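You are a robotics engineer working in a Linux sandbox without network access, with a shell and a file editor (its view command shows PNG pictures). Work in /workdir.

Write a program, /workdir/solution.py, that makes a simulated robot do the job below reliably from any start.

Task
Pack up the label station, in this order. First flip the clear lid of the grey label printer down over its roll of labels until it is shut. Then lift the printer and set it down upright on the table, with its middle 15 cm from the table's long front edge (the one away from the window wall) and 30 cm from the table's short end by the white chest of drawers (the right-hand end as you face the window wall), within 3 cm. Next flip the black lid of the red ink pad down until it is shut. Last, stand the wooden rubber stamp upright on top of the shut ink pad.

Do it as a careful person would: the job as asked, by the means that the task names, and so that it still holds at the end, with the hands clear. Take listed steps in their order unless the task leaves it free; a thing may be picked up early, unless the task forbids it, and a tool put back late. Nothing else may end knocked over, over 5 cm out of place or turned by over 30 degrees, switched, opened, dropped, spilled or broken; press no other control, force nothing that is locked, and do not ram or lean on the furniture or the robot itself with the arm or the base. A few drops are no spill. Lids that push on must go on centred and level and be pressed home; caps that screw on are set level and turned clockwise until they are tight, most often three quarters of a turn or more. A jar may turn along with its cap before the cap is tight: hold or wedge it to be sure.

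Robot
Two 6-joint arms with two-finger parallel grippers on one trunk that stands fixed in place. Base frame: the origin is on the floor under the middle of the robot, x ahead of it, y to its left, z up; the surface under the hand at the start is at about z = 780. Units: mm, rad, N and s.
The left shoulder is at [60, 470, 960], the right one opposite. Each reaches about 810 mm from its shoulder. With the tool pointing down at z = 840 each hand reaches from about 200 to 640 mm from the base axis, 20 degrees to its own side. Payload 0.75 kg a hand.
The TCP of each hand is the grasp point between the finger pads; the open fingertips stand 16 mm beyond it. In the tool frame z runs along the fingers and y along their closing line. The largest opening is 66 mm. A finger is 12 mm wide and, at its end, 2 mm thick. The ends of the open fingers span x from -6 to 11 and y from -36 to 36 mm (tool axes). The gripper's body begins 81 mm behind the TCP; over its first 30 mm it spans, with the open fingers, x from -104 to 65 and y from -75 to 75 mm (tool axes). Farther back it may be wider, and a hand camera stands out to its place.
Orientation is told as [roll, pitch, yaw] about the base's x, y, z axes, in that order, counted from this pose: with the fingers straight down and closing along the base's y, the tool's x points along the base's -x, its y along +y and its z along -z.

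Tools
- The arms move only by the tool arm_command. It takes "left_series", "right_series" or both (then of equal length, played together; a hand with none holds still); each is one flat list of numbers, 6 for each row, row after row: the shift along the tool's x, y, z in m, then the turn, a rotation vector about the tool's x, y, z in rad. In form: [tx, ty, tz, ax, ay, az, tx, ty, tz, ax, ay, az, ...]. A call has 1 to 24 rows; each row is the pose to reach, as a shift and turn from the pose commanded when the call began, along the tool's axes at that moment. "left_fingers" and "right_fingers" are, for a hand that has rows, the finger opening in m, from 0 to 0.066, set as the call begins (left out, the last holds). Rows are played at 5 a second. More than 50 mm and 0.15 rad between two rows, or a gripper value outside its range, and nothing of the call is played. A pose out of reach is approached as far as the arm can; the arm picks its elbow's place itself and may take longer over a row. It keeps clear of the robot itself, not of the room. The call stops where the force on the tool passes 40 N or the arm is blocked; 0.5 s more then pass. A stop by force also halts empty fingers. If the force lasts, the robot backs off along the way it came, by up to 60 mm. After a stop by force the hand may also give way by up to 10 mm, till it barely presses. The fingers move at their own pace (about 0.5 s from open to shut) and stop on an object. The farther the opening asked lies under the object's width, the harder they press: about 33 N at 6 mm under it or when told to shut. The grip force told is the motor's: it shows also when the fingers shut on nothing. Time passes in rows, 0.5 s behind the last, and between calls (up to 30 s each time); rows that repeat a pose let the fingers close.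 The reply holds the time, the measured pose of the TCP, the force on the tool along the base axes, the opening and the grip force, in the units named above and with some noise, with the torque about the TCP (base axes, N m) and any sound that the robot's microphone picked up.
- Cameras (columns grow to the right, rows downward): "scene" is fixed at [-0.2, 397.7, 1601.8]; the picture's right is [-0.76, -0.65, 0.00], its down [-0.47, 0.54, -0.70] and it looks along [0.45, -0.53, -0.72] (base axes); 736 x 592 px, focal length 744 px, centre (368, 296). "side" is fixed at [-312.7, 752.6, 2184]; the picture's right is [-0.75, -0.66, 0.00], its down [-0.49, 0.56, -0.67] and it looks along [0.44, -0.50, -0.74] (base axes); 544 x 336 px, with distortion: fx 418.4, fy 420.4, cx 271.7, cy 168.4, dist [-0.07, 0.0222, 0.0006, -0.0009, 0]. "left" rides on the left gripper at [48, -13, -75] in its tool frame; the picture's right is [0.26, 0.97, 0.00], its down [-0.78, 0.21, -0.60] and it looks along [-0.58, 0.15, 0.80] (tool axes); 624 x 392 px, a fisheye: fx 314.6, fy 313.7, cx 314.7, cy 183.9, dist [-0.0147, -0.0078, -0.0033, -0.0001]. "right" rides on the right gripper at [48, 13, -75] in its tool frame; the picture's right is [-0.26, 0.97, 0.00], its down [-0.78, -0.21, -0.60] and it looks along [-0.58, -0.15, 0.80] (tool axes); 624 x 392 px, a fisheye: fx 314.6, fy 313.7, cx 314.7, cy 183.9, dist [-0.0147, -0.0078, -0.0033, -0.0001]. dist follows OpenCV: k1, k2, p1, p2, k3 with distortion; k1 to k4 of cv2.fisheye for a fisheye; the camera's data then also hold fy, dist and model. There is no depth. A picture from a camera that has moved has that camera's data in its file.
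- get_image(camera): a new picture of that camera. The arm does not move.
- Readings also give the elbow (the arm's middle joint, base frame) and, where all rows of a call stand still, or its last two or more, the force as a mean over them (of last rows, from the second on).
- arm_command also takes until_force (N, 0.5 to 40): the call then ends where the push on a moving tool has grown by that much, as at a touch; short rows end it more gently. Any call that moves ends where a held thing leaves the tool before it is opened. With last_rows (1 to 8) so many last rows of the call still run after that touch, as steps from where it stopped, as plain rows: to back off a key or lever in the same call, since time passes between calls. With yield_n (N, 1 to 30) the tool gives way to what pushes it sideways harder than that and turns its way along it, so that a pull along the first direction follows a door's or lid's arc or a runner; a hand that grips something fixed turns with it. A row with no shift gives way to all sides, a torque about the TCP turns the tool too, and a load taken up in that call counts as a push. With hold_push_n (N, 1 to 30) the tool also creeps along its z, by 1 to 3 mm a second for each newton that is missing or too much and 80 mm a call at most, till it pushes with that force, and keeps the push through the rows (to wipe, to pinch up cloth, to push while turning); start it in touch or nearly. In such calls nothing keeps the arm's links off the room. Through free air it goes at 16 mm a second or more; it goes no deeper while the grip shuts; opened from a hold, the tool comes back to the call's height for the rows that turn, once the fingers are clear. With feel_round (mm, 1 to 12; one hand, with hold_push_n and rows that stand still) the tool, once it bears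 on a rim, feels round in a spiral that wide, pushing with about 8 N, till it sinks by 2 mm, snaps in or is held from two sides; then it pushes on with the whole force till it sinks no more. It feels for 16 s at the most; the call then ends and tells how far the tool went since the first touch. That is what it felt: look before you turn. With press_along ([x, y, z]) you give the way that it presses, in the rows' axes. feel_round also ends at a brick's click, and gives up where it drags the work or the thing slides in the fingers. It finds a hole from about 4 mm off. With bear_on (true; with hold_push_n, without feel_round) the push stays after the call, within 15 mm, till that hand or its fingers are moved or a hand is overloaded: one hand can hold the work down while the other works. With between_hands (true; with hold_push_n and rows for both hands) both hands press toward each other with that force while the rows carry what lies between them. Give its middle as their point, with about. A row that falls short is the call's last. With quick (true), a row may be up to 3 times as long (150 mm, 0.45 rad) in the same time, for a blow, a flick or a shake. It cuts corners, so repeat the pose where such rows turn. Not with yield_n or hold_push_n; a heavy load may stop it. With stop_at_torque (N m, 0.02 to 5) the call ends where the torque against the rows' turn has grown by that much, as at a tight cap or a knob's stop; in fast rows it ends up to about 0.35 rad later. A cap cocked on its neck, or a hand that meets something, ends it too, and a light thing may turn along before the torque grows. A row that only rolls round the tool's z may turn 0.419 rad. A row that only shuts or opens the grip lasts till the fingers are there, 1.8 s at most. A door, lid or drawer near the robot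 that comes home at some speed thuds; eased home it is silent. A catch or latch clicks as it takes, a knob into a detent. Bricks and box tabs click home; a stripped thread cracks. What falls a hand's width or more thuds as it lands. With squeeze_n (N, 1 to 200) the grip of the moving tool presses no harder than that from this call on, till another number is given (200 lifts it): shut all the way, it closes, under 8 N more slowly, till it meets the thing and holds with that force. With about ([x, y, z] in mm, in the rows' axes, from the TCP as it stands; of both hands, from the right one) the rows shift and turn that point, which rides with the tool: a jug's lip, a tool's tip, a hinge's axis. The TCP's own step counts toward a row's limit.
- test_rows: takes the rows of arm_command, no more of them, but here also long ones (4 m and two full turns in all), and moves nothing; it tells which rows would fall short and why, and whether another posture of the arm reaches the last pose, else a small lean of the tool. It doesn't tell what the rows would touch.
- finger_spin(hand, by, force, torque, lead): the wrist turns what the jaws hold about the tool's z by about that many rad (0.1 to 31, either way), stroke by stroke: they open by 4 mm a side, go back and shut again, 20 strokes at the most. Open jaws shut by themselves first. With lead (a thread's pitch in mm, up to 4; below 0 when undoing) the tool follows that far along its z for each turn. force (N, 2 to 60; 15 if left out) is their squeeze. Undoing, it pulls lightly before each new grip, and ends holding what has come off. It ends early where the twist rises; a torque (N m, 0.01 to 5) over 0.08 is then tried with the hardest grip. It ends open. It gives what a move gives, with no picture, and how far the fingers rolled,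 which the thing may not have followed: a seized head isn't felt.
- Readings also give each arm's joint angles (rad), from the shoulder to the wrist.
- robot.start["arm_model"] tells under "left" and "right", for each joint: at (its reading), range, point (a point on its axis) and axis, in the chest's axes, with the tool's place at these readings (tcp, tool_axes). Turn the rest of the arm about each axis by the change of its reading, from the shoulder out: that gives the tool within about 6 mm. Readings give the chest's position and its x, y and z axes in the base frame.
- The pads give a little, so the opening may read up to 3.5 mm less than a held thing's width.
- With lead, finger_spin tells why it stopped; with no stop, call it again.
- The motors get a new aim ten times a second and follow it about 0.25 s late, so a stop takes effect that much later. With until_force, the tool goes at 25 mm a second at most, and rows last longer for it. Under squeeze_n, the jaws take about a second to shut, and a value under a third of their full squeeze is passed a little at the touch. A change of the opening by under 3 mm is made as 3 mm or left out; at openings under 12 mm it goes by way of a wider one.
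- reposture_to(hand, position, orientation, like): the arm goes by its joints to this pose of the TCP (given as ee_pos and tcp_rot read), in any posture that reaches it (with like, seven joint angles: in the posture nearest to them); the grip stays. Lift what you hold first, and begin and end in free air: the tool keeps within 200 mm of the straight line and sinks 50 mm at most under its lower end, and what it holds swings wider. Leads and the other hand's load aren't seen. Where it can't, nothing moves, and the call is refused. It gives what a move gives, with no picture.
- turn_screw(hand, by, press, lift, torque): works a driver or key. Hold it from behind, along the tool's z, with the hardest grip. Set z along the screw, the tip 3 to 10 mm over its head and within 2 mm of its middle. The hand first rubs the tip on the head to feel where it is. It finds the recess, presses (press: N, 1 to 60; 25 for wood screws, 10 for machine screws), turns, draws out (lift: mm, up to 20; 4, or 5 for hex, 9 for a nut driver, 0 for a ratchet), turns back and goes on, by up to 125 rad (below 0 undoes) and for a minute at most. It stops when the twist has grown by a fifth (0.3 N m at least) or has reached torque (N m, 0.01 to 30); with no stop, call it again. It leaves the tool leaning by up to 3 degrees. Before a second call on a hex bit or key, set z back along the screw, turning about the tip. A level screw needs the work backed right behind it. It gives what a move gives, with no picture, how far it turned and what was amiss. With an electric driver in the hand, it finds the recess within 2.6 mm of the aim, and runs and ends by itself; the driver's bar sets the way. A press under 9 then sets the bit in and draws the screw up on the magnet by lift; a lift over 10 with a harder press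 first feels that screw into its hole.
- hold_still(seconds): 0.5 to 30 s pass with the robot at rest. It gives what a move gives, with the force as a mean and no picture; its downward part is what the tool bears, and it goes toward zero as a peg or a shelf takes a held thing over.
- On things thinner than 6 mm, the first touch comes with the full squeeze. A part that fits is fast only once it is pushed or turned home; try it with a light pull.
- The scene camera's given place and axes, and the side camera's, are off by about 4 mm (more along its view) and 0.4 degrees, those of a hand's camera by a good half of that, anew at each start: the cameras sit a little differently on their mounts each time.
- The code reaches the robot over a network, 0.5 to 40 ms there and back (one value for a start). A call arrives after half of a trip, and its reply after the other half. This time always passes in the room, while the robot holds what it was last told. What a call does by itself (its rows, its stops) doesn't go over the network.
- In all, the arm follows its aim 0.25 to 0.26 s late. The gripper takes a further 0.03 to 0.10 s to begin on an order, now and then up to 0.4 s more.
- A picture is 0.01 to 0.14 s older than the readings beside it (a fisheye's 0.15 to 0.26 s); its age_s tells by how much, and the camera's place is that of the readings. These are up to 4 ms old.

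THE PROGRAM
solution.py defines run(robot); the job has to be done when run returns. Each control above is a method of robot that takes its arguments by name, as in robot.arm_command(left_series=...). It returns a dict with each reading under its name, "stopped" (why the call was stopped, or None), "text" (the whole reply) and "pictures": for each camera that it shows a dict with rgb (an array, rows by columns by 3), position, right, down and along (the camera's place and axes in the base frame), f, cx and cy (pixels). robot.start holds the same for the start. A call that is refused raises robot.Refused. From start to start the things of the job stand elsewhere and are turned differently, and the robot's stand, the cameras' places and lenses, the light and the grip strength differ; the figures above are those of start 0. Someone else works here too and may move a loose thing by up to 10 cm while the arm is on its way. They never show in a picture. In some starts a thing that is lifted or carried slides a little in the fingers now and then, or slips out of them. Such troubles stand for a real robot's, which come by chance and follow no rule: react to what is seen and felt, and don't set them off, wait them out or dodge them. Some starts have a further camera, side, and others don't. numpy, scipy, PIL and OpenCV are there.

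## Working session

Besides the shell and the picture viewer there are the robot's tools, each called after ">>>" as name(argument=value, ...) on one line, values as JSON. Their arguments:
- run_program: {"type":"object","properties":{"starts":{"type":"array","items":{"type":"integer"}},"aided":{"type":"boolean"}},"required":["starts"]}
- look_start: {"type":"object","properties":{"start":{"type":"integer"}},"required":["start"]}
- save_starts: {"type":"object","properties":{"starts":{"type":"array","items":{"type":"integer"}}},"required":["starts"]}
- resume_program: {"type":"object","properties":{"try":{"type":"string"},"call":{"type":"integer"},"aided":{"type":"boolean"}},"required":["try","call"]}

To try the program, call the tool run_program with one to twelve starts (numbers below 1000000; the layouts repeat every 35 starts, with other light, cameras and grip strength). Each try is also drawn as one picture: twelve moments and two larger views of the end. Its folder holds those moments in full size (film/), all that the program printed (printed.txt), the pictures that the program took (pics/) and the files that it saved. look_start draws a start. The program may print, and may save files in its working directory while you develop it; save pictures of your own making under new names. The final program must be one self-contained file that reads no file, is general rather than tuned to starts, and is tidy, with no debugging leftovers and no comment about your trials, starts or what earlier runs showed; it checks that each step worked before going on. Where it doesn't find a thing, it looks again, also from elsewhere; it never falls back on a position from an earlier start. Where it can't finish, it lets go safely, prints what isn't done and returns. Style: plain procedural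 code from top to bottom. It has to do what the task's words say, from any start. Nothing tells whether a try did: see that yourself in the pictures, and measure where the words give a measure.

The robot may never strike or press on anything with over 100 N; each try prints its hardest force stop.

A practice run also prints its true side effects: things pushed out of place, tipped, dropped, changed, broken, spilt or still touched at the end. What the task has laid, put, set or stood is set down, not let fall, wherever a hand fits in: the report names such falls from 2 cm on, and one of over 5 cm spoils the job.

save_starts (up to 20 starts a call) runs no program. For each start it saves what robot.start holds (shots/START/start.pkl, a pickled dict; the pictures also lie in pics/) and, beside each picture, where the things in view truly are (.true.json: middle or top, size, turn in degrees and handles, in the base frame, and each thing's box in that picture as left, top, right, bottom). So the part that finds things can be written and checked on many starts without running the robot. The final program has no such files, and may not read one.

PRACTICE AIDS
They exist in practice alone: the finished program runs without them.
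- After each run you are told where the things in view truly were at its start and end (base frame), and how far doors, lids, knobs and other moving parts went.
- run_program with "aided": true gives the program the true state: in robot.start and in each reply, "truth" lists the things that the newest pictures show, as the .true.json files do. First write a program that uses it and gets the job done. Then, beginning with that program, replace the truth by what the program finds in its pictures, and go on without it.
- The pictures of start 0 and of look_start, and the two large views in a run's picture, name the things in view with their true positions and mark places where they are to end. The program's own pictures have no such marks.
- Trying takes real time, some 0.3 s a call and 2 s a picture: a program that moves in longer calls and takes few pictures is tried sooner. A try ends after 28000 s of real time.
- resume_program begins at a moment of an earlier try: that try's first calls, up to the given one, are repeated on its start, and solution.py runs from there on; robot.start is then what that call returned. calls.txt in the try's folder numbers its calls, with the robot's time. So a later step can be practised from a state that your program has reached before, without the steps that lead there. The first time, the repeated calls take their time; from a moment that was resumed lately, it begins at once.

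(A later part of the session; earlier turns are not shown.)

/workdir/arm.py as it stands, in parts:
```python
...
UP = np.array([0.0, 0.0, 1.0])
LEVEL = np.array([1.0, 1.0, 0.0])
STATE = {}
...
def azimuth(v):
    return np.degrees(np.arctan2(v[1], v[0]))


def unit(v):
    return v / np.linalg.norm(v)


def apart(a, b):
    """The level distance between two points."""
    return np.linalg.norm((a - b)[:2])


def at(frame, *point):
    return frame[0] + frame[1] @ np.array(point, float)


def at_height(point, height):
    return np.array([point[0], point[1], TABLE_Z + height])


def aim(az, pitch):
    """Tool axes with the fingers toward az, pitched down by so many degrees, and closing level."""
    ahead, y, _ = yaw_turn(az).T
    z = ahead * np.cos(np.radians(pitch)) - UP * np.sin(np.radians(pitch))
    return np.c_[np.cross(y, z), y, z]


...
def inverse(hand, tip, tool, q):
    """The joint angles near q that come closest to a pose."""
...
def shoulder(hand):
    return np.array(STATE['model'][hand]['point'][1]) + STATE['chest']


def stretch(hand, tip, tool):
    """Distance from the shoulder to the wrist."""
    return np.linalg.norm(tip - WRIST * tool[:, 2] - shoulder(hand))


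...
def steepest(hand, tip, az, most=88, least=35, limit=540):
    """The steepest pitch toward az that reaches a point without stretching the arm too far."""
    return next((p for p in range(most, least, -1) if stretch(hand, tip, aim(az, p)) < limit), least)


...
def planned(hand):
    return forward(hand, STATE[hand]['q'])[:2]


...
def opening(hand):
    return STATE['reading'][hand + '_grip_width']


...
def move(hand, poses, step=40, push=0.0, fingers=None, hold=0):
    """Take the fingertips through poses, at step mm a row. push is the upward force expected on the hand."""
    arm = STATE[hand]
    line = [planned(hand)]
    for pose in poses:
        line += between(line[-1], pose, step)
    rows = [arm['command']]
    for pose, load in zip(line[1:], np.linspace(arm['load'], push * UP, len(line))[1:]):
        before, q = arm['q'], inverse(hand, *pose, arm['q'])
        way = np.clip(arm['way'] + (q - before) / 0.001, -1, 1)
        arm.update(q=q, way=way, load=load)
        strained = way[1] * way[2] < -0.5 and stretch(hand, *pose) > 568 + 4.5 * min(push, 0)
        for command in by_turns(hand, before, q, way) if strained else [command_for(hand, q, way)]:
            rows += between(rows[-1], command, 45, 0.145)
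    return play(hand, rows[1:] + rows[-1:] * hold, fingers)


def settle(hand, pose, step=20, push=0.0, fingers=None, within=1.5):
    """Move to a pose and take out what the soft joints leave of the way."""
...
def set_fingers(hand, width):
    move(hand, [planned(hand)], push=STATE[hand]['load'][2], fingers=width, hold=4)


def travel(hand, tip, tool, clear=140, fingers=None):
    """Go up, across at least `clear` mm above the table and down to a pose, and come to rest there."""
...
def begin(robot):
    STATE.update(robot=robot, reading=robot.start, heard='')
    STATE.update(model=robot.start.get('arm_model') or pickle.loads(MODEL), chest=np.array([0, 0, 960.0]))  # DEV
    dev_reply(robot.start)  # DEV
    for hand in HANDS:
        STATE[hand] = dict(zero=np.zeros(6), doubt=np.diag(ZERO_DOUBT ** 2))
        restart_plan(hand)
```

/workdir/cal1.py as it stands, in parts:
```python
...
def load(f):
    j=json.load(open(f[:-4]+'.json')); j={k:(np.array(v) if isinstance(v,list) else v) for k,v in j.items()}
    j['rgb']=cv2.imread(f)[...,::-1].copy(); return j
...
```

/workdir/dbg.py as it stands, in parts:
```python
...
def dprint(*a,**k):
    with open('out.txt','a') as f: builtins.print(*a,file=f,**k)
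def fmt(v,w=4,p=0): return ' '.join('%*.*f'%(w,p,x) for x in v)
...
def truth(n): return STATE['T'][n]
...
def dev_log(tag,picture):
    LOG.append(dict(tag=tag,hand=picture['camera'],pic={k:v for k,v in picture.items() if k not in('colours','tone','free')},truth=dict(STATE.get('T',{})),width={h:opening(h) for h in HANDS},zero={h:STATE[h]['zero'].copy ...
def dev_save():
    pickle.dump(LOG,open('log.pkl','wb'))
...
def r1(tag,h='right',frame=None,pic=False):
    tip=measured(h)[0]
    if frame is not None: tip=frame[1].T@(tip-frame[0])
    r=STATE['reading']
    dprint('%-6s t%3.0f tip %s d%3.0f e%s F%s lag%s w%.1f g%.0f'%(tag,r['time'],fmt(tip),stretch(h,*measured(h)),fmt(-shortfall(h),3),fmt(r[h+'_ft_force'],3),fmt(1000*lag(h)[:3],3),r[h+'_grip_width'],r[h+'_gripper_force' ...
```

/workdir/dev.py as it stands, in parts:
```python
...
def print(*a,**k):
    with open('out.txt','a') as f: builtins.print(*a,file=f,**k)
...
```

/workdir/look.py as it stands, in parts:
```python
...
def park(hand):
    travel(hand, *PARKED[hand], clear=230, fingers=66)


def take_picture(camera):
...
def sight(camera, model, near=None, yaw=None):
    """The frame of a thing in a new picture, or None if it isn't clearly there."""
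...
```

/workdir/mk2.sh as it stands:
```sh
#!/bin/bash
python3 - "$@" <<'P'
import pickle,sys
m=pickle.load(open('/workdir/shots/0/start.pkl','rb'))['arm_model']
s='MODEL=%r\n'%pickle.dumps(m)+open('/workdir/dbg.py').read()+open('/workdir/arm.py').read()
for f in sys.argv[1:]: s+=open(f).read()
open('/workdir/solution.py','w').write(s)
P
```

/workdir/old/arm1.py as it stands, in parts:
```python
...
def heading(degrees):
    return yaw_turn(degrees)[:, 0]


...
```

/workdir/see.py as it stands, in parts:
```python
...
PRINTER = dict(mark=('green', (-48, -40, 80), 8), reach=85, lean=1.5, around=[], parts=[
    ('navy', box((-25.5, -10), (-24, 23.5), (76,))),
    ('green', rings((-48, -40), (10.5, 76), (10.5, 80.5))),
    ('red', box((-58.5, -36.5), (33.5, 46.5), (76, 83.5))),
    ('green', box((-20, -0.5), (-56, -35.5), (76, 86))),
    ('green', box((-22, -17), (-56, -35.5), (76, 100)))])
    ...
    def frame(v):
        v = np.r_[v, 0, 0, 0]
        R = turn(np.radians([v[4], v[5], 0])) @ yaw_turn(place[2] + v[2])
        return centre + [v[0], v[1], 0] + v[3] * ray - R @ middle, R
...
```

```bash
cd /workdir && cat t8.py && echo ------- && cat t9.py && echo ------ && cat t10.py && echo ----- && cat oo.sh && cat vt.py && cat lay.py
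```

```text
HINGE = np.array([110.0, 0.0, 63.0])
WEIGHT=8.5
def yaw_of(f): return azimuth(f[1][:,0])
def view(f,x,y,z,az,most=84):
    tip=at(f,x,y,z); az+=yaw_of(f)
    return tip,aim(az,steepest('right',tip,az,most,55,548))
def shut(frame):
    H='right'
    P = lambda *o: at(frame, *(HINGE + o))
    sweep, press = frame[1]@aim(68, 42), frame[1]@aim(50, 55)
    STATE['heard']=''
    arc = [P(88 * -np.cos(a) + 40 * np.sin(a), -35, 88 * np.sin(a) + 40 * np.cos(a) + 5)
           for a in np.radians([100, 85, 70, 55, 40, 25, 10])]
    move(H,[(P(-20,-140,120),sweep),(P(85, -110, 80), sweep), (P(85, -35, 80), sweep)], fingers=0); r1('behind',H,frame)
    sight('scene',PRINTER,frame)
    move(H,[(p, sweep) for p in arc] + [(P(-88, -15, 52), press)], step=15)
    for z,f in ((42,0),(38,0),(36,3),(36,6),(36,9),(36,12),(36,15)):
        move(H,[(P(-88, -15, z), press)], step=6, push=f)
        if 'click' in STATE['heard']: break
    r1('click%d'%f,H,frame)
    move(H,[(P(-88, -15, 70), press)])
def run(robot):
    begin(robot); H='right'
    park('left')
    f=sight('scene',PRINTER); y0=yaw_of(f)
    travel(H,*view(f,-60,0,175,0),clear=220); f=sight(H,PRINTER,f,y0)
    travel(H,*view(f,-65,-55,165,55)); f=sight(H,PRINTER,f,y0)
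    shut(f)
    travel(H,*view(f,-45,0,150,0),fingers=66); f=sight(H,PRINTER,f)
    travel(H,np.array([350,-400,1020.]),aim(-130,90),clear=200); dev_log('corner',take_picture(H))
    travel(H,np.array([390,-430,1000.]),aim(-100,90),clear=200); dev_log('corner2',take_picture(H))
    tb=truth('sorting table')['top']; g=np.array([tb[0]-276-7,tb[1]-508,780.])
    tip=at(f,-3,0,86); pitch=steepest(H,tip,yaw_of(f),86,72,535); dprint('pitch',pitch,'r',apart(tip,shoulder(H)))
    R=lambda: f[1]@aim(0,pitch)
    travel(H,at(f,-22,0,125),R(),clear=160); f=sight(H,PRINTER,f)
    settle(H,(at(f,-6,0.5,106),R()),10,fingers=58); r1('above',H,f)
    move(H,[(at(f,-5,0.5,86),R())],4,hold=1); r1('down',H,f); snap(H)
    move(H,[(at(f,-2,0,86),R())],2,fingers=52,hold=2); r1('in',H,f)
    set_fingers(H,0); r1('shut',H,f); snap(H)
    move(H,[(at(f,-2,0,90),R())],1.5,push=-WEIGHT)
    move(H,[(at(f,-2,0,128),R())],4,push=-WEIGHT,hold=1); r1('up',H,f,1)
    G=(g,np.eye(3))
    mid=(at(f,-2,0,128)+at(G,-2,0,128))/2
    move(H,[(mid,R())],8,push=-WEIGHT); r1('mid',H,f,1)
    f=G
    move(H,[(at(f,-2,0,128),R())],8,push=-WEIGHT); r1('over',H,f,1)
    move(H,[(at(f,-2,0,96),R())],4,push=-WEIGHT)
    move(H,[(at(f,-2,0,88),R())],1.5,hold=1); r1('down',H,f)
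    set_fingers(H,57); r1('open',H,f)
    move(H,[(at(f,-4,0,115),R())],8)
    travel(H,*view(f,-40,0,145,0),fingers=66); f=sight(H,PRINTER,f); dprint('goal',g)
    dev_save()
-------
HINGE = np.array([110.0, 0.0, 63.0])
WEIGHT=8.5
def yaw_of(f): return azimuth(f[1][:,0])
def view(f,x,y,z,az,most=84):
    tip=at(f,x,y,z); az+=yaw_of(f)
    return tip,aim(az,steepest('right',tip,az,most,55,548))
def shut(frame):
    H='right'
    P = lambda *o: at(frame, *(HINGE + o))
    az=yaw_of(frame)+64
    S=lambda tip:(tip,aim(az,steepest(H,tip,az,42,15,535)))
    press=frame[1]@aim(50, 55)
    STATE['heard']=''
    arc = [P(82 * -np.cos(a) + 40 * np.sin(a), -35, 82 * np.sin(a) + 40 * np.cos(a) + 5)
           for a in np.radians([100, 85, 70, 55, 40, 25, 10])]
    move(H,[S(P(-20,-140,110)),S(P(78, -110, 70)), S(P(78, -35, 70))], fingers=0); r1('behind',H,frame)
    move(H,[S(p) for p in arc] + [(P(-88, -15, 52), press)], step=15)
    for z,f in ((42,0),(38,0),(36,3),(36,6),(36,9),(36,12),(36,15)):
        move(H,[(P(-88, -15, z), press)], step=6, push=f)
        if 'click' in STATE['heard']: break
    r1('click%d'%f,H,frame)
    move(H,[(P(-88, -15, 70), press)])
def lagmove(H,ls,le,rows=4):
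    q=read_joints(H); l0=lag(H); l1=l0.copy(); l1[1]=ls/1000; l1[2]=le/1000
    st=play(H,[forward(H,q-(l0+(l1-l0)*min(1,k/rows)))[:2] for k in range(1,rows+2)],None)
    return 1000*(read_joints(H)-q)[1:3],st
def run(robot):
    begin(robot); H='right'
    park('left')
    f=sight('scene',PRINTER); y0=yaw_of(f)
    travel(H,*view(f,-60,0,175,0),clear=220); f=sight(H,PRINTER,f,y0)
    travel(H,*view(f,-65,-55,165,55)); f=sight(H,PRINTER,f,y0)
    shut(f)
    travel(H,*view(f,-45,0,150,0),fingers=66); f=sight(H,PRINTER,f)
    travel(H,np.array([350,-400,1020.]),aim(-130,90),clear=200); dev_log('corner',take_picture(H))
    travel(H,np.array([390,-430,1000.]),aim(-100,90),clear=200); dev_log('corner2',take_picture(H))
    pitch=79
    R=lambda: f[1]@aim(0,pitch)
    travel(H,at(f,-22,0,125),R(),clear=160); f=sight(H,PRINTER,f)
    settle(H,(at(f,-5,0.5,106),R()),10,fingers=58)
    move(H,[(at(f,-4,0.5,86),R())],4,hold=1); r1('down',H,f)
    move(H,[(at(f,-2,0,86),R())],2,fingers=52,hold=2)
    set_fingers(H,0); r1('shut',H,f)
    tip=at(f,-2,0,86); inw=unit((shoulder(H)-tip)*LEVEL)
    for k in range(5):
        q0=read_joints(H)
        move(H,[(tip+4*UP,R())],1.5,push=-WEIGHT)
        move(H,[(tip+36*UP,R())],4,push=-WEIGHT,hold=1); r1('up',H,f,1)
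        o='r %.0f lift dq %s:'%(apart(measured(H)[0],shoulder(H)),fmt(1000*(read_joints(H)-q0)[1:3])); tot=0
        for ls in (85,95,104):
            d,st=lagmove(H,ls,30); o+=' %d-> %s lag %s F%s;'%(ls,fmt(d,3),fmt(1000*lag(H)[1:3],3),fmt(STATE['reading'][H+'_ft_force'],3)); tot+=d[0]
            if st: o+='STOP'
            if st or tot<-8: break
        dprint(o)
        move(H,[(tip+10*UP,R())],4,push=-WEIGHT)
        move(H,[(tip,R())],1.5,hold=1)
        if tot<-8: break
        tip=tip+18*inw; move(H,[(tip,R())],4,hold=1)
    set_fingers(H,57)
    move(H,[(tip+40*UP,R())],8)
    dev_save()
------
HINGE = np.array([110.0, 0.0, 63.0])
WEIGHT=8.5
def yaw_of(f): return azimuth(f[1][:,0])
def view(f,x,y,z,az,most=84):
    tip=at(f,x,y,z); az+=yaw_of(f)
    return tip,aim(az,steepest('right',tip,az,most,55,548))
def shut(frame):
    H='right'
    P = lambda *o: at(frame, *(HINGE + o))
    az=yaw_of(frame)+64
    S=lambda tip:(tip,aim(az,steepest(H,tip,az,42,15,535)))
    press=frame[1]@aim(50, 55)
    STATE['heard']=''
    arc = [P(82 * -np.cos(a) + 40 * np.sin(a), -35, 82 * np.sin(a) + 40 * np.cos(a) + 5)
           for a in np.radians([100, 85, 70, 55, 40, 25, 10])]
    move(H,[S(P(-20,-140,110)),S(P(78, -110, 70)), S(P(78, -35, 70))], fingers=0); r1('behind',H,frame)
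    pad('behind')
    for pose in [S(p) for p in arc] + [(P(-88, -15, 52), press)]: move(H,[pose], step=15); pad('arc')
    for z,f in ((42,0),(38,0),(36,3),(36,6),(36,9),(36,12),(36,15)):
        move(H,[(P(-88, -15, z), press)], step=6, push=f)
        pad('press')
        if 'click' in STATE['heard']: break
    r1('click%d'%f,H,frame)
    move(H,[(P(-88, -15, 70), press)])

def pad(tag):
    snap(); T=STATE['T']; dprint(tag,STATE['reading']['time'],fmt(measured('right')[0]),fmt(measured('left')[0]),'pad',T['ink pad']['centre'],T['ink pad']['yaw'],T['ink pad lid']['now'],'pr',T['label printer']['centre'],T['printer lid']['now'])
def run(robot):
    begin(robot); H='right'
    park('left')
    for k in range(2): note(robot.hold_still(seconds=15)); pad('wait')
    f=sight('scene',PRINTER); y0=yaw_of(f)
    travel(H,*view(f,-60,0,175,0),clear=220); f=sight(H,PRINTER,f,y0); pad('v1')
    travel(H,*view(f,-65,-55,165,55)); f=sight(H,PRINTER,f,y0); pad('v2')
    shut(f); pad('up')
    travel(H,*view(f,-45,0,150,0),fingers=66); pad('v3'); snap(H)
-----
#!/bin/bash
# oo.sh [run] [grep pattern]
n=$(ls -d runs/* | tail -1 | sed 's/runs.//; s/_.*//'); [ -n "$1" ] && [ "$1" != - ] && n=$(printf %03d $1)
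for d in runs/${n}_*; do echo $d; grep -v "ik short" $d/out.txt | grep -E "${2:-.}" | cut -c1-${3:-170}; done
import pickle,glob,json,time
exec(open('dbg.py').read()); exec(open('arm.py').read()); exec(open('see.py').read())
from mont import *
from lay import truth as tr0
STATE.update(model=pickle.load(open('shots/0/start.pkl','rb'))['arm_model'],chest=np.array([0,0,960.]))
def logs(pat='031_*'):
    for d in sorted(glob.glob('runs/'+pat)):
        for l in pickle.load(open(d+'/log.pkl','rb')):
            l['start']=int(d.split('start')[1]); yield l
def colour_view(p):
    c=p['colours']; o=np.full(p['rgb'].shape,128.)
    for k,col in (('wood',(200,190,150)),('black',(0,0,0)),('navy',(0,0,110)),('orange',(255,160,0)),('green',(0,255,0)),('red',(255,0,0))):
        w=np.clip(c[k],0,1)[...,None]; o=o*(1-w)+w*np.array(col)
    o[p['free']<0.5]=p['rgb'][p['free']<0.5]*2.0+60
    return np.clip(o,0,255).astype(np.uint8)

def overlay(p,model,frame,size=320):
    parts=model['parts']; mid=np.mean([q.mean(0) for _,q in parts],0)
    pa=close_up(p,frame[0]+frame[1]@mid,model['reach'])
    w=cv2.resize(pa['where'].astype(np.float32),(size,size),interpolation=cv2.INTER_LINEAR)
    im=cv2.remap(p['rgb'],w[...,0],w[...,1],cv2.INTER_CUBIC); im=(255*(im/255.)**0.7).astype(np.uint8)
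    for c,q in parts:
        if c.startswith('not'): continue
        d=(q@frame[1].T+frame[0]-pa['position'])@pa['axes'].T
        f=((d[:,:2]/d[:,2:]*pa['f']+PATCH/2+0.5)*size/PATCH-0.5)*16
        cv2.polylines(im,[cv2.convexHull(f.astype(np.int32))],True,(0,255,255),1,cv2.LINE_AA,4)
    return im
def wrap(a,m=360): return (a+m/2)%m-m/2
MODELS={'label printer':(lambda:PRINTER,90,360),'ink pad':(lambda:pad_model(100),0,360),'rubber stamp':(lambda:STAMP,0,180)}
import json,glob,numpy as np
def truth(s):
    T={}
    for f in sorted(glob.glob(f'shots/{s}/pics/*.true.json')):
        for t in json.load(open(f))['things']: T.setdefault(t['name'],t)
    return T
if __name__=='__main__':
  for s in range(35):
    T=truth(s); tb=T['sorting table']['top']; g=np.array([tb[0]-276,tb[1]-508])
    p=np.array(T['label printer']['centre'][:2]); pad=T['ink pad']; st=T.get('rubber stamp',{})
    c=p+[14,65]
    print('%2d pr %4d %4d goal %d %d move %3d D0 %d Dg %d | pad rel contact %4d %4d yaw %4d abs %d %d| stamp %s %s'%(s,*p,*g,np.linalg.norm(g-p),np.hypot(*(c-[60,470])),np.hypot(*(g+[14,65]-[60,470])),*(np.array(pad['centre'][:2])-c),pad['yaw'],*pad['centre'][:2],st.get('centre',[0,0])[:2],st.get('yaw')))
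```

View /workdir/start0/pics/000_scene.png

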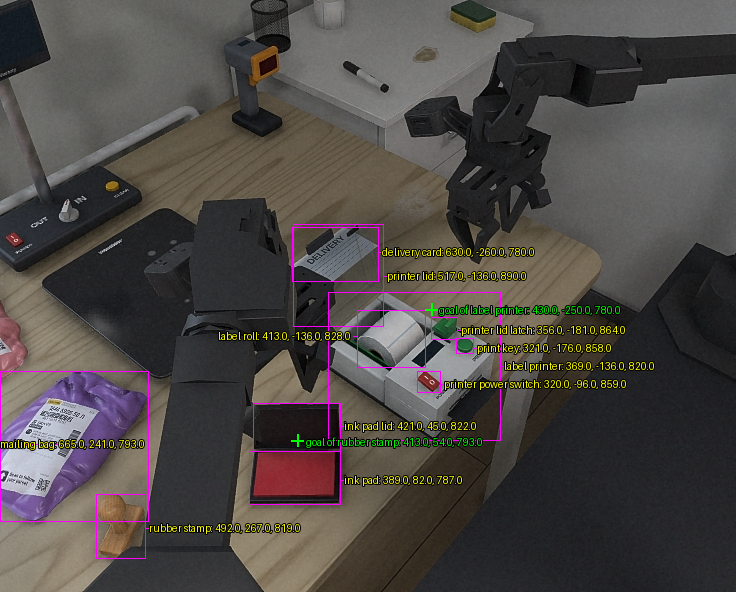

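```bash
cd /workdir && python3 lay.py && cat carry.py | head -80 && cat mont.py
```

```text
 0 pr  369 -136 goal 430 -250 move 129 D0 630 Dg 759 | pad rel contact    6  153 yaw -139 abs 389 82| stamp [492.0, 267.0] 118.0
 1 pr  434  -67 goal 430 -250 move 183 D0 611 Dg 759 | pad rel contact  -65  119 yaw   31 abs 383 117| stamp [522.0, 164.0] -88.0
 2 pr  411  -88 goal 380 -200 move 116 D0 613 Dg 691 | pad rel contact -102  210 yaw  -56 abs 323 187| stamp [272.0, 399.0] -124.0
 3 pr  402  -68 goal 430 -200 move 134 D0 592 Dg 716 | pad rel contact  -63  165 yaw  -36 abs 353 162| stamp [427.0, 405.0] 173.0
 4 pr  450 -220 goal 430 -301 move  83 D0 744 Dg 803 | pad rel contact  -50  196 yaw   93 abs 414 41| stamp [519.0, 235.0] -108.0
 5 pr  352   -8 goal 380 -200 move 194 D0 514 Dg 691 | pad rel contact  -90  128 yaw   28 abs 276 185| stamp [286.0, 300.0] -102.0
 6 pr  444  -71 goal 480 -251 move 183 D0 620 Dg 786 | pad rel contact   39   85 yaw  149 abs 497 79| stamp [524.0, 258.0] -112.0
 7 pr  350 -135 goal 380 -301 move 168 D0 619 Dg 781 | pad rel contact   17   83 yaw   65 abs 381 13| stamp [346.0, 360.0] 102.0
 8 pr  430 -139 goal 430 -200 move  61 D0 665 Dg 716 | pad rel contact   -6  283 yaw -128 abs 438 209| stamp [318.0, 245.0] -43.0
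 9 pr  474 -184 goal 430 -200 move  46 D0 728 Dg 716 | pad rel contact   -5  180 yaw    8 abs 483 61| stamp [466.0, 355.0] -162.0
10 pr  453  -96 goal 430 -200 move 106 D0 645 Dg 716 | pad rel contact  -83  198 yaw -158 abs 384 167| stamp [339.0, 363.0] 53.0
11 pr  316  -26 goal 380 -251 move 233 D0 508 Dg 736 | pad rel contact  -35   81 yaw -148 abs 295 120| stamp [287.0, 280.0] 30.0
12 pr  405 -125 goal 430 -251 move 128 D0 640 Dg 760 | pad rel contact  -30  252 yaw   63 abs 389 192| stamp [515.0, 308.0] -153.0
13 pr  317 -125 goal 380 -250 move 139 D0 595 Dg 735 | pad rel contact   76  126 yaw -150 abs 407 66| stamp [283.0, 319.0] -146.0
14 pr  425 -140 goal 380 -300 move 166 D0 663 Dg 780 | pad rel contact  -10  172 yaw -120 abs 429 97| stamp [356.0, 304.0] 111.0
15 pr  369 -114 goal 430 -251 move 149 D0 611 Dg 760 | pad rel contact  -45  201 yaw   22 abs 338 152| stamp [349.0, 375.0] 169.0
16 pr  415  -15 goal 480 -200 move 196 D0 559 Dg 744 | pad rel contact   28  109 yaw -121 abs 457 159| stamp [396.0, 294.0] 51.0
17 pr  432 -120 goal 430 -251 move 131 D0 651 Dg 760 | pad rel contact  -54  145 yaw  -38 abs 392 90| stamp [400.0, 367.0] 68.0
18 pr  458 -188 goal 480 -250 move  65 D0 722 Dg 785 | pad rel contact  -93  207 yaw  -89 abs 379 84| stamp [543.0, 353.0] -40.0
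19 pr  421 -147 goal 430 -250 move 103 D0 667 Dg 759 | pad rel contact    1  175 yaw -100 abs 436 93| stamp [414.0, 391.0] -75.0
20 pr  430 -128 goal 480 -300 move 179 D0 656 Dg 827 | pad rel contact   33  250 yaw  101 abs 477 187| stamp [464.0, 333.0] 74.0
21 pr  354 -124 goal 380 -250 move 128 D0 612 Dg 735 | pad rel contact    6   99 yaw   -7 abs 374 40| stamp [373.0, 358.0] -17.0
22 pr  410 -173 goal 430 -300 move 128 D0 683 Dg 802 | pad rel contact  -55  178 yaw   37 abs 369 70| stamp [319.0, 234.0] -4.0
23 pr  432 -172 goal 430 -300 move 128 D0 694 Dg 802 | pad rel contact   -6  166 yaw  -67 abs 440 59| stamp [460.0, 239.0] 94.0
24 pr  474 -114 goal 430 -200 move  96 D0 672 Dg 716 | pad rel contact  -42  143 yaw  118 abs 446 94| stamp [455.0, 241.0] -106.0
25 pr  446  -93 goal 380 -301 move 218 D0 638 Dg 781 | pad rel contact  -79   96 yaw  166 abs 381 68| stamp [270.0, 193.0] 54.0
26 pr  428 -110 goal 430 -300 move 190 D0 641 Dg 802 | pad rel contact  -74  154 yaw  175 abs 368 109| stamp [498.0, 246.0] -158.0
27 pr  451 -156 goal 430 -251 move  97 D0 691 Dg 760 | pad rel contact  -15  260 yaw   13 abs 450 169| stamp [310.0, 235.0] 102.0
28 pr  385  -97 goal 430 -200 move 112 D0 605 Dg 716 | pad rel contact  106  150 yaw   98 abs 505 118| stamp [358.0, 429.0] -134.0
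29 pr  465  -67 goal 430 -201 move 138 D0 631 Dg 717 | pad rel contact  -19  166 yaw  164 abs 460 164| stamp [329.0, 327.0] -41.0
30 pr  385 -219 goal 380 -250 move  31 D0 710 Dg 735 | pad rel contact  -24  333 yaw   62 abs 375 179| stamp [303.0, 350.0] -145.0
31 pr  311  -46 goal 380 -200 move 168 D0 523 Dg 691 | pad rel contact   33   87 yaw  171 abs 358 106| stamp [332.0, 274.0] 99.0
32 pr  383  -87 goal 430 -301 move 219 D0 596 Dg 803 | pad rel contact   45  140 yaw   12 abs 442 118| stamp [386.0, 233.0] 163.0
33 pr  402 -131 goal 430 -201 move  75 D0 643 Dg 717 | pad rel contact  -55  198 yaw   97 abs 361 132| stamp [352.0, 293.0] -98.0
34 pr  427 -103 goal 380 -301 move 203 D0 635 Dg 781 | pad rel contact  -78  162 yaw -149 abs 363 124| stamp [317.0, 255.0] -93.0


# ---------------------------------------------------------------- the printer

# Printer frame: origin on the table under its middle, x from the label tray to the lid's hinge.
HINGE = np.array([110.0, 0.0, 63.0])
CORNER = {'left': np.array([-81.0, 65.0, 54.0]), 'right': np.array([109.0, -65.0, 42.0])}
OPENING = {'left': 38.0, 'right': 50.0}
OUTWARD = {'left': -1, 'right': 1}
SQUEEZE = 13.0
HALF_WEIGHT = 4.5
LIFT = {'left': 42.0, 'right': 35.0}


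def on_table(place, point):
    """A point given in a thing's own frame, for its place (x, y, yaw)."""
    return np.array([place[0], place[1], TABLE_Z]) + yaw_turn(place[2]) @ point


def shut_printer_lid(place):
    R = yaw_turn(place[2])
    at = lambda *offset: on_table(place, HINGE + offset)
    sweep, press = aim(68 + place[2], 42), aim(50 + place[2], 55)
    swing_to('right', at(40, -150, 170), sweep)
    arc = [at(88 * -np.cos(a) + 40 * np.sin(a), -35, 88 * np.sin(a) + 40 * np.cos(a) + 5)
           for a in np.radians([100, 85, 70, 55, 40, 25, 10])]
    move({'right': [(at(90, -100, 80), sweep), (at(90, -35, 80), sweep)]}, fingers={'right': 0})
    move({'right': [(p, sweep) for p in arc] + [(at(-88, -15, 52), press)]}, step=15)
    move({'right': [(at(-88, -15, 36), press)]}, step=6, loads={'right': (0, 0, 15)}, hold=2)
    clicked = 'click' in STATE['heard']
    move({'right': [(at(-88, -15, 70), press), (at(-88, -110, 130), press)]})
    return clicked


def corner_tool(hand, tip, yaw):
    """How a hand stands on its corner of the printer: steep where it can, flatter far out."""
    if hand == 'left':
        tools = [aim(azimuth(tip - shoulder(hand)) + 21, pitch, 45 + yaw) for pitch in np.arange(54, 17, -0.25)]
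    else:
        tools = [aim(az + yaw, 40, 22 + yaw) for az in np.arange(110, 99, -0.25)]
    return next((t for t in tools if stretch(hand, tip, t) < 530), tools[-1])


def corner_tips(place):
    """Midpoints between the open fingertips when these bear on both faces of a corner."""
    tips = {}
    for h, closing in (('left', 45), ('right', 22)):
        inward = heading(closing)[:2] * [-1, 1] * OUTWARD[h] * OPENING[h] / 2
        tips[h] = on_table(place, CORNER[h] + np.r_[inward, 0])
    return tips


def squeeze_force():
    """The level force on the right hand, from how far it twists the two waists."""
    rows = [OUTWARD[h] * forward(h, joints(h))[2][:2, 0] for h in HANDS]
    return np.linalg.solve(rows, [STIFFNESS[0] * lag(h)[0] for h in HANDS])


def level_line(tips):
    return unit((tips['right'] - tips['left']) * [1, 1, 0])


def hold_step(hold, tips, yaw, squeeze, weight):
    """Move both hands one small step while they press toward each other; tells if they still hold."""
    line = level_line(tips)
    poses = {h: [(tips[h], corner_tool(h, tips[h], yaw))] for h in HANDS}
    loads = {h: OUTWARD[h] * line * (squeeze + hold['extra']) - weight * UP for h in HANDS}
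    if move(poses, step=50, loads=loads, by_turns=True):
        return False
    miss = {h: shortfall(h) for h in HANDS}
    common = (miss['left'] + miss['right']) @ line / 2
    for h in HANDS:
        correct(h, miss[h] + line * (common - miss[h] @ line), 0.5)
    hold['felt'] = squeeze_force() @ line[:2]
    hold['extra'] += 0.6 * (squeeze - hold['felt'])
    return (miss['right'] - miss['left']) @ line < 25


def carry_printer(place, goal):
    tips = corner_tips(place)
import pickle,sys
import numpy as np, cv2
def mont(ims,cols,scale=1.0,labels=None):
    h=max(i.shape[0] for i in ims); w=max(i.shape[1] for i in ims)
    rows=(len(ims)+cols-1)//cols
    M=np.zeros((rows*h,cols*w,3),np.uint8)
    for k,i in enumerate(ims):
        r,c=divmod(k,cols)
        i=i.copy()
        if labels: cv2.putText(i,str(labels[k]),(5,22),0,0.7,(255,255,0),2)
        M[r*h:r*h+i.shape[0],c*w:c*w+i.shape[1]]=i
    if scale!=1: M=cv2.resize(M,None,fx=scale,fy=scale,interpolation=cv2.INTER_AREA)
    return M
def save(n,M): cv2.imwrite(n,M[...,::-1])
if __name__=='__main__':
    cam=sys.argv[1]; ss=[int(a) for a in sys.argv[3:]]
    ims=[pickle.load(open(f'shots/{s}/start.pkl','rb'))['pictures'][cam]['rgb'] for s in ss]
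    save(sys.argv[2],mont(ims,3,1.0,ss))
```

```bash
cd /workdir && ./oo.sh 33 . 190 | head -70; python3 -c "
import pickle
s=pickle.load(open('shots/0/start.pkl','rb'))
print(s.keys())
for h in ('right',):
    m=s['arm_model'][h]
    for k,v in m.items(): print(k,v)
"
```

```text
runs/033_start1
  t  3 scene printer q0.47 at  417  -54  780 yaw    0 lean 0.0 | true  434  -67 yaw 0 tilt 0
  t  9 right printer q0.83 at  430  -78  769 yaw    6 lean 4.7 | true  434  -67 yaw 0 tilt 0 zero  0.0  0.0  0.0  0.0  0.0  0.0
  t 12 right printer q0.79 at  453  -76  777 yaw    1 lean 0.8 | true  434  -67 yaw 0 tilt 0 zero -0.6 -0.3 -0.2 -2.4 -2.1  4.2
behind t 24 tip  197  -37  151 d584 e  2  -2   8 F-29 -12   3 lag  0  -4  -3 w0.0 g21 
  sight scene label printer none -1.00
  >> ['heard: click']
click0 t 33 tip   24  -17  107 d454 e  2  -2   2 F  3   2   7 lag -1   1  -2 w0.0 g21 
  t 38 right printer q0.87 at  456  -78  782 yaw    1 lean 0.8 | true  434  -67 yaw 0 tilt 0 zero -0.7 -0.4 -0.3 -2.2 -2.4  4.4
pitch 77 r 555.734881173926
  t 50 right printer q0.77 at  459  -81  782 yaw    0 lean 0.4 | true  434  -67 yaw 0 tilt 0 zero -0.7 -0.3 -0.2 -2.5 -2.5  4.4
above  t 53 tip   -5   -0  106 d538 e  1  -1  -0 F-11 -13  -0 lag  3   6  16 w57.7 g0 
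down   t 55 tip   -4    1   87 d534 e  1   0   1 F  3   4   6 lag  4   3   3 w57.7 g0 
in     t 56 tip   -3    1   87 d536 e -1   1   1 F-18 -18  -1 lag  7   6  15 w51.9 g1 
shut   t 58 tip   -3    1   86 d536 e -1   1  -0 F-12 -11   2 lag  7   8  13 w48.0 g27 
up     t 62 tip   -3   -1  106 d546 e -1  -1 -22 F 12  13 -27 lag  5 118  31 w48.0 g27  P  433  -71  839 yaw 0 tilt 2 FL,FR,RL,RR  19  23  15  19
  >> ['stopped in row 2 (right hand): the force on the tool passed its limit at 40 N (the readings are from after the']
mid    t 63 tip   -3   -1  102 d546 e -0  -0  -0 F  1  -0  -5 lag  1   2  -3 w48.0 g27  P  433  -70  835 yaw 0 tilt 2 FL,FR,RL,RR  15  19  10  14
  >> ['stopped in row 12 (right hand): the force on the tool passed its limit at 40 N (the readings are from after th']
over   t 66 tip   30  164   92 d541 e -0  -0  -0 F  0  -0  -2 lag -1  -1   1 w48.0 g27  P  429  -76  825 yaw 0 tilt 3 FL,FR,RL,RR   6  10  -1   3
  >> ['stopped in row 16 (right hand): the force on the tool passed its limit at 40 N (the readings are from after th']
down   t 94 tip   -4    6   86 d402 e -2   6  -2 F 14  15 -12 lag 10  43 -11 w48.0 g28 
open   t 96 tip   -2    5   93 d401 e -0   5   5 F  8   8  -4 lag  4  23  -7 w56.9 g0 
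  t 99 right printer q0.89 at  421 -241  780 yaw    1 lean 0.8 | true  402 -232 yaw 1 tilt 0 zero -0.7 -0.2 -0.2 -2.4 -2.6  4.4
goal [ 423. -250.  780.]
runs/033_start16
  t  3 scene printer q0.61 at  420  -14  780 yaw    1 lean 0.0 | true  415  -15 yaw 0 tilt 0
  t  8 right printer q0.74 at  405  -16  770 yaw    0 lean 3.5 | true  415  -15 yaw 0 tilt 0 zero  0.0  0.0  0.0  0.0  0.0  0.0
  t 12 right printer q0.71 at  424  -19  776 yaw    1 lean 0.2 | true  415  -15 yaw 0 tilt 0 zero  0.0 -0.2 -0.1 -2.6 -0.7 -0.5
behind t 20 tip  198  -37  149 d580 e  3  -2   6 F -3  -2   5 lag -2   6 -17 w0.0 g22 
  sight scene label printer none 0.11
  >> ['heard: click']
click0 t 30 tip   24  -15  109 d470 e  2  -0   4 F -1  -2   7 lag  1  -0  -3 w0.0 g22 
  t 34 right printer q0.83 at  423  -18  781 yaw    1 lean 0.3 | true  415  -15 yaw 0 tilt 0 zero  0.0 -0.3 -0.2 -2.5 -0.6 -0.6
pitch 72 r 579.1419098187204
  t 46 right printer q0.72 at  423  -17  781 yaw    1 lean 0.6 | true  415  -15 yaw 0 tilt 0 zero  0.0 -0.3 -0.2 -2.6 -0.7 -0.5
above  t 48 tip   -6   -1  107 d554 e -0  -1   1 F-13 -18   1 lag  9   6  16 w58.0 g0 
down   t 50 tip   -4    2   95 d550 e  1   1   9 F  1   7  11 lag  8  -8  -1 w57.6 g0 
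in     t 51 tip   -3    0   92 d551 e -1   0   6 F-16 -22   5 lag  9  -4  14 w52.4 g2 
shut   t 53 tip   -3   -0   93 d552 e -1  -0   7 F-15 -21   6 lag  8  -4  12 w49.6 g28 
up     t 57 tip   -2   -1  115 d561 e -0  -1 -13 F  8  13 -22 lag  4 103  32 w49.6 g28  P  411  -16  841 yaw 0 tilt 6 FL,FR,RL,RR  29  32   8  11
  >> ['stopped in row 7 (right hand): the force on the tool passed its limit at 40 N (the readings are from after the']
mid    t 58 tip   -2   -1  112 d560 e -0  -0  -0 F  0  -0  -6 lag -0   0   3 w49.6 g28  P  410  -14  838 yaw 0 tilt 7 FL,FR,RL,RR  27  29   5   6
  >> ['stopped in row 11 (right hand): the force on the tool passed its limit at 40 N (the readings are from after th']
over   t 61 tip  -52  176  101 d555 e -0  -0  -0 F -1  -2  -4 lag  1   1  -1 w49.6 g28  P  412  -20  826 yaw 1 tilt 3 FL,FR,RL,RR  10  11  -1   0
  >> ['stopped in row 16 (right hand): the force on the tool passed its limit at 40 N (the readings are from after th']
down   t 91 tip   -7   14   97 d455 e -5  14   9 F 12  18  -5 lag 24  28 -16 w49.6 g28 
open   t 93 tip   -3    9   98 d454 e -1   9  10 F 14  14  -3 lag 11  23 -10 w57.3 g2 
  t 96 right printer q0.81 at  468 -185  780 yaw    3 lean 1.0 | true  460 -182 yaw 2 tilt 0 zero -0.0 -0.3 -0.2 -2.7 -0.8 -0.5
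goal [ 473. -200.  780.]
runs/033_start29
  t  3 scene printer q0.36 at  457  -80  780 yaw    2 lean 0.0 | true  465  -67 yaw 0 tilt 0
  t  8 right printer q0.87 at  469  -71  782 yaw    6 lean 2.1 | true  465  -67 yaw 0 tilt 0 zero  0.0  0.0  0.0  0.0  0.0  0.0
  t 11 right printer q0.80 at  468  -71  777 yaw    2 lean 1.8 | true  465  -67 yaw 0 tilt 0 zero -0.4  0.1  0.0  1.4 -0.4  3.0
behind t 36 tip  195  -37  146 d597 e  0  -2   3 F-16  -6   1 lag  1  -5  12 w0.0 g26 
  t 36 scene printer q0.37 at  458  -81  780 yaw    1 lean 0.0 | true  465  -67 yaw 0 tilt 0
  >> ['stopped in row 16 (right hand): the force on the tool passed its limit at 40 N (the readings are from after th']
  >> ['stopped in row 4 (right hand): the force on the tool passed its limit at 40 N (the readings are from after the']
  >> ['stopped in row 8 (right hand): the force on the tool passed its limit at 40 N (the readings are from after the']
  >> ['stopped in row 16 (right hand): the force on the tool passed its limit at 40 N (the readings are from after th']
click15 t 64 tip   15  -22   83 d460 e -7  -7 -16 F  6   4   5 lag -1  -7  -5 w0.0 g0 
  t 68 right printer q0.89 at  463  -66  782 yaw    2 lean 0.4 | true  465  -67 yaw 0 tilt 0 zero -0.4 -0.1 -0.1  2.2 -0.2  3.1
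pitch 72 r 569.2949697153041
  t 81 right printer q0.71 at  462  -66  781 yaw    1 lean 1.6 | true  465  -67 yaw 0 tilt 0 zero -0.4 -0.0 -0.0  2.4 -0.3  3.2
above  t 85 tip   -5   -0  106 d540 e  1  -1   0 F  1   2   5 lag -1 -12  -4 w58.0 g0 
down   t 87 tip   -7    2   95 d536 e -2   1   9 F  6  11  15 lag  7 -29 -14 w57.4 g0 
in     t 88 tip   -7    1   90 d537 e -5   1   4 F-16 -16   4 lag 11 -22   4 w51.9 g0 
shut   t 90 tip   -5   -3   82 d537 e -3  -3  -4 F -9 -10   1 lag  2  -8   2 w0.0 g25 
up     t 94 tip   -1   -1  144 d548 e  1  -1  16 F -1  -1 -10 lag  0  34  11 w0.0 g26  P  465  -67  820 yaw 0 tilt 0 FL,FR,RL,RR   0   0   0   0
mid    t 99 tip  -24  -69  140 d484 e -1   0  12 F 16  17   0 lag  4  27   1 w0.0 g26  P  465  -67  820 yaw 0 tilt 0 FL,FR,RL,RR   0   0   0   0
dict_keys(['stopped', 'text', 'time', 'left_ee_pos', 'left_tcp_rot', 'left_ft_force', 'left_wrist_torque', 'left_grip_width', 'left_gripper_force', 'left_joint angles', 'left_elbow', 'right_ee_pos', 'right_tcp_rot', 'right_ft_force', 'right_wrist_torque', 'right_grip_width', 'right_gripper_force', 'right_joint angles', 'right_elbow', 'chest position', 'chest axes', 'pictures', 'arm_model'])
at [0.87022, 0.08831, 0.0, 1.45752, 0.00192, 1.60378, 0.8676]
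range [[-3.05433, 3.05433], [-1.81514, 1.22173], [0.0, 0.0], [0.03491, 3.10669], [-3.05433, 3.05433], [-1.8326, 2.19911], [-3.05433, 3.05433]]
point [[60.0, -470.0, -48.1], [60.0, -470.0, 0.0], [60.0, -470.0, 0.0], [115.3, -404.4, 293.6], [244.2, -251.6, 298.6], [308.6, -175.2, 301.1], [307.9, -175.7, 196.4]]
axis [[0.0, 0.0, 1.0], [-0.7645, 0.6446, 0.0], [0.0, 0.0, 0.0], [-0.7645, 0.6446, 0.0], [0.6444, 0.7643, 0.025], [-0.7645, 0.6446, 0.0018], [-0.0065, -0.0049, -1.0]]
slides [False, False, False, False, False, False, False]
tcp [307.4, -176.1, 101.4]
tool_axes [[-1.0, -0.0019, 0.0058], [-0.0019, 1.0, -0.0049], [-0.0057, -0.0049, -1.0]]
```

```bash
cd /workdir && python3 - <<'P'
s=open('arm.py').read()
s=s.replace("stretch(hand, *pose) > 568 + 4.5 * min(push, 0)","stretch(hand, *pose) > 568")
s=s.replace('''def unit(v):''','''def heading(frame):
    return azimuth(frame[1][:, 0])


def unit(v):''')
open('arm.py','w').write(s)
P
cat > printer.py <<'P'


# ---------------------------------------------------------------- the printer
# Its frame has x running from the label tray to the hinge of the lid.

LID_HINGE = np.array([110.0, 0.0, 63.0])
PRINTER_WEIGHT = 8.5
TAB_PITCH = 79
LIFT = 42.0


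def printer_view(frame, x, y, z, az=0):
    tip, az = at(frame, x, y, z), heading(frame) + az
    return tip, aim(az, steepest('right', tip, az, 84, 55, 548))


def sweep_pose(frame, x, y, z):
    """The fingers reach in from the printer's right, at an offset from the hinge."""
    tip, az = at(frame, *(LID_HINGE + [x, y, z])), heading(frame) + 68
    return tip, aim(az, steepest('right', tip, az, 42, 15, 535))


def flip_printer_lid(frame):
    """Sweep the lid forward from behind and press on it; tells if the latch was heard to take."""
    on_lid = lambda z: (at(frame, *(LID_HINGE + [-88, -35, z])), frame[1] @ aim(55, 52))
    arc = [sweep_pose(frame, 40 * np.sin(a) - 84 * np.cos(a), -42, 40 * np.cos(a) + 84 * np.sin(a) + 5)
           for a in np.radians([100, 85, 70, 55, 40, 25, 10])]
    behind = [sweep_pose(frame, *p) for p in ((-20, -140, 115), (92, -115, 72), (92, -42, 72))]
    STATE['heard'] = ''
    if move('right', behind, fingers=0) or move('right', arc + [on_lid(52)], step=15):
        return False
    for z, push in ((42, 0), (38, 0), (36, 3), (36, 6), (36, 9), (36, 12), (36, 15)):
        if move('right', [on_lid(z)], step=6, push=push) or 'click' in STATE['heard']:
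            break
    r1('click%d' % push, 'right', frame)  # DEV
    move('right', [on_lid(70)])
    return 'click' in STATE['heard']


def tab_pose(frame, x, z):
    return at(frame, x, 0.5, z), frame[1] @ aim(0, TAB_PITCH)


def pinch_tab(frame):
    """The printer is wider than the gripper opens; only the tab of its latched lid fits between the fingers."""
    settle('right', tab_pose(frame, -5, 106), 10, fingers=58)
    move('right', [tab_pose(frame, -4, 86)], 4, hold=1)
    r1('down', 'right', frame)  # DEV
    move('right', [tab_pose(frame, -2, 86)], 2, fingers=52, hold=2)
    set_fingers('right', 0)
    r1('shut', 'right', frame)  # DEV
    return 45 < opening('right') < 52


def carrying_pitch(tip, az, shoulder_angle):
    """The least pitch that brings the fingertips to a point without the shoulder rising above an angle."""
    low, high = TAB_PITCH, 125
    for _ in range(12):
        pitch = (low + high) / 2
        if inverse('right', tip, aim(az, pitch), STATE['right']['q'])[1] < shoulder_angle:
            low = pitch
        else:
            high = pitch
    return high


def carry_printer(frame, goal):
    """Lift the pinched printer, take it toward the goal and set it down; returns where it should then be.
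    Far out the shoulder can hold this load but not raise it. There it stays put, the elbow lifts and
    the wrist swings the printer inward as far as it can, which may be only a part of the way."""
    start, az, way = planned('right')[0], heading(frame), (goal - frame[0]) * LEVEL
    shoulder_angle = STATE['right']['q'][1] if apart(start, shoulder('right')) > 450 else -np.inf
    way = next(w for w in np.linspace(way, 0 * way, 21) if carrying_pitch(start + w + LIFT * UP, az, shoulder_angle) < MOST_PITCH)
    leg = lambda a, b: [(p, aim(az, carrying_pitch(p, az, shoulder_angle)))
                        for p in np.linspace(start + a, start + b, 2 + int(np.linalg.norm(b - a) / 7.9))[1:]]
    STATE['right']['way'][1] = 0
    dprint('hop r %.0f way %s of %s' % (apart(start, shoulder('right')), fmt(way), fmt(goal - frame[0])))  # DEV
    for a, b, step, push in ((0 * UP, 4 * UP, 1.5, -PRINTER_WEIGHT),
                             (4 * UP, LIFT * UP, 4, -PRINTER_WEIGHT),
                             (LIFT * UP, way + LIFT * UP, 8, -PRINTER_WEIGHT),
                             (way + LIFT * UP, way + 6 * UP, 4, -PRINTER_WEIGHT),
                             (way + 6 * UP, way, 1.5, 0)):
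        if move('right', leg(a, b), step, push):
            break
        r1('leg', 'right', frame, step > 2)  # DEV
    return frame[0] + way, frame[1]


def let_go_of_tab():
    set_fingers('right', 57)
    tip, tool = planned('right')
    move('right', [(at_height(tip, 118), tool)], 8)
P
cat > t11.py <<'P'
MOST_PITCH=103
def run(robot):
    begin(robot); H='right'
    park('left')
    f=sight('scene',PRINTER); y0=heading(f)
    travel(H,*printer_view(f,-60,0,175),clear=220); f=sight(H,PRINTER,f,y0)
    travel(H,*printer_view(f,-65,-55,165,55)); f=sight(H,PRINTER,f,y0)
    dprint('clicked',flip_printer_lid(f))
    travel(H,*printer_view(f,-45,0,150),fingers=66); f=sight(H,PRINTER,f)
    travel(H,np.array([430,-340,1020.]),aim(-125,90),clear=200); dev_log('corner',take_picture(H))
    travel(H,np.array([430,-400,1020.]),aim(-100,88),clear=200); dev_log('corner2',take_picture(H))
    tb=truth('sorting table')['top']; g=np.array([tb[0]-276-7,tb[1]-508,780.])
    for k in range(6):
        travel(H,*tab_pose(f,-22,125),clear=160,fingers=66); f=sight(H,PRINTER,f)
        if apart(f[0],g)<8: break
        if pinch_tab(f): f=carry_printer(f,g)
        let_go_of_tab()
    dprint('goal',g)
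    dev_save()
P
./mk2.sh see.py look.py printer.py t11.py && python3 -c "import solution"
```

```text
(no output)
```

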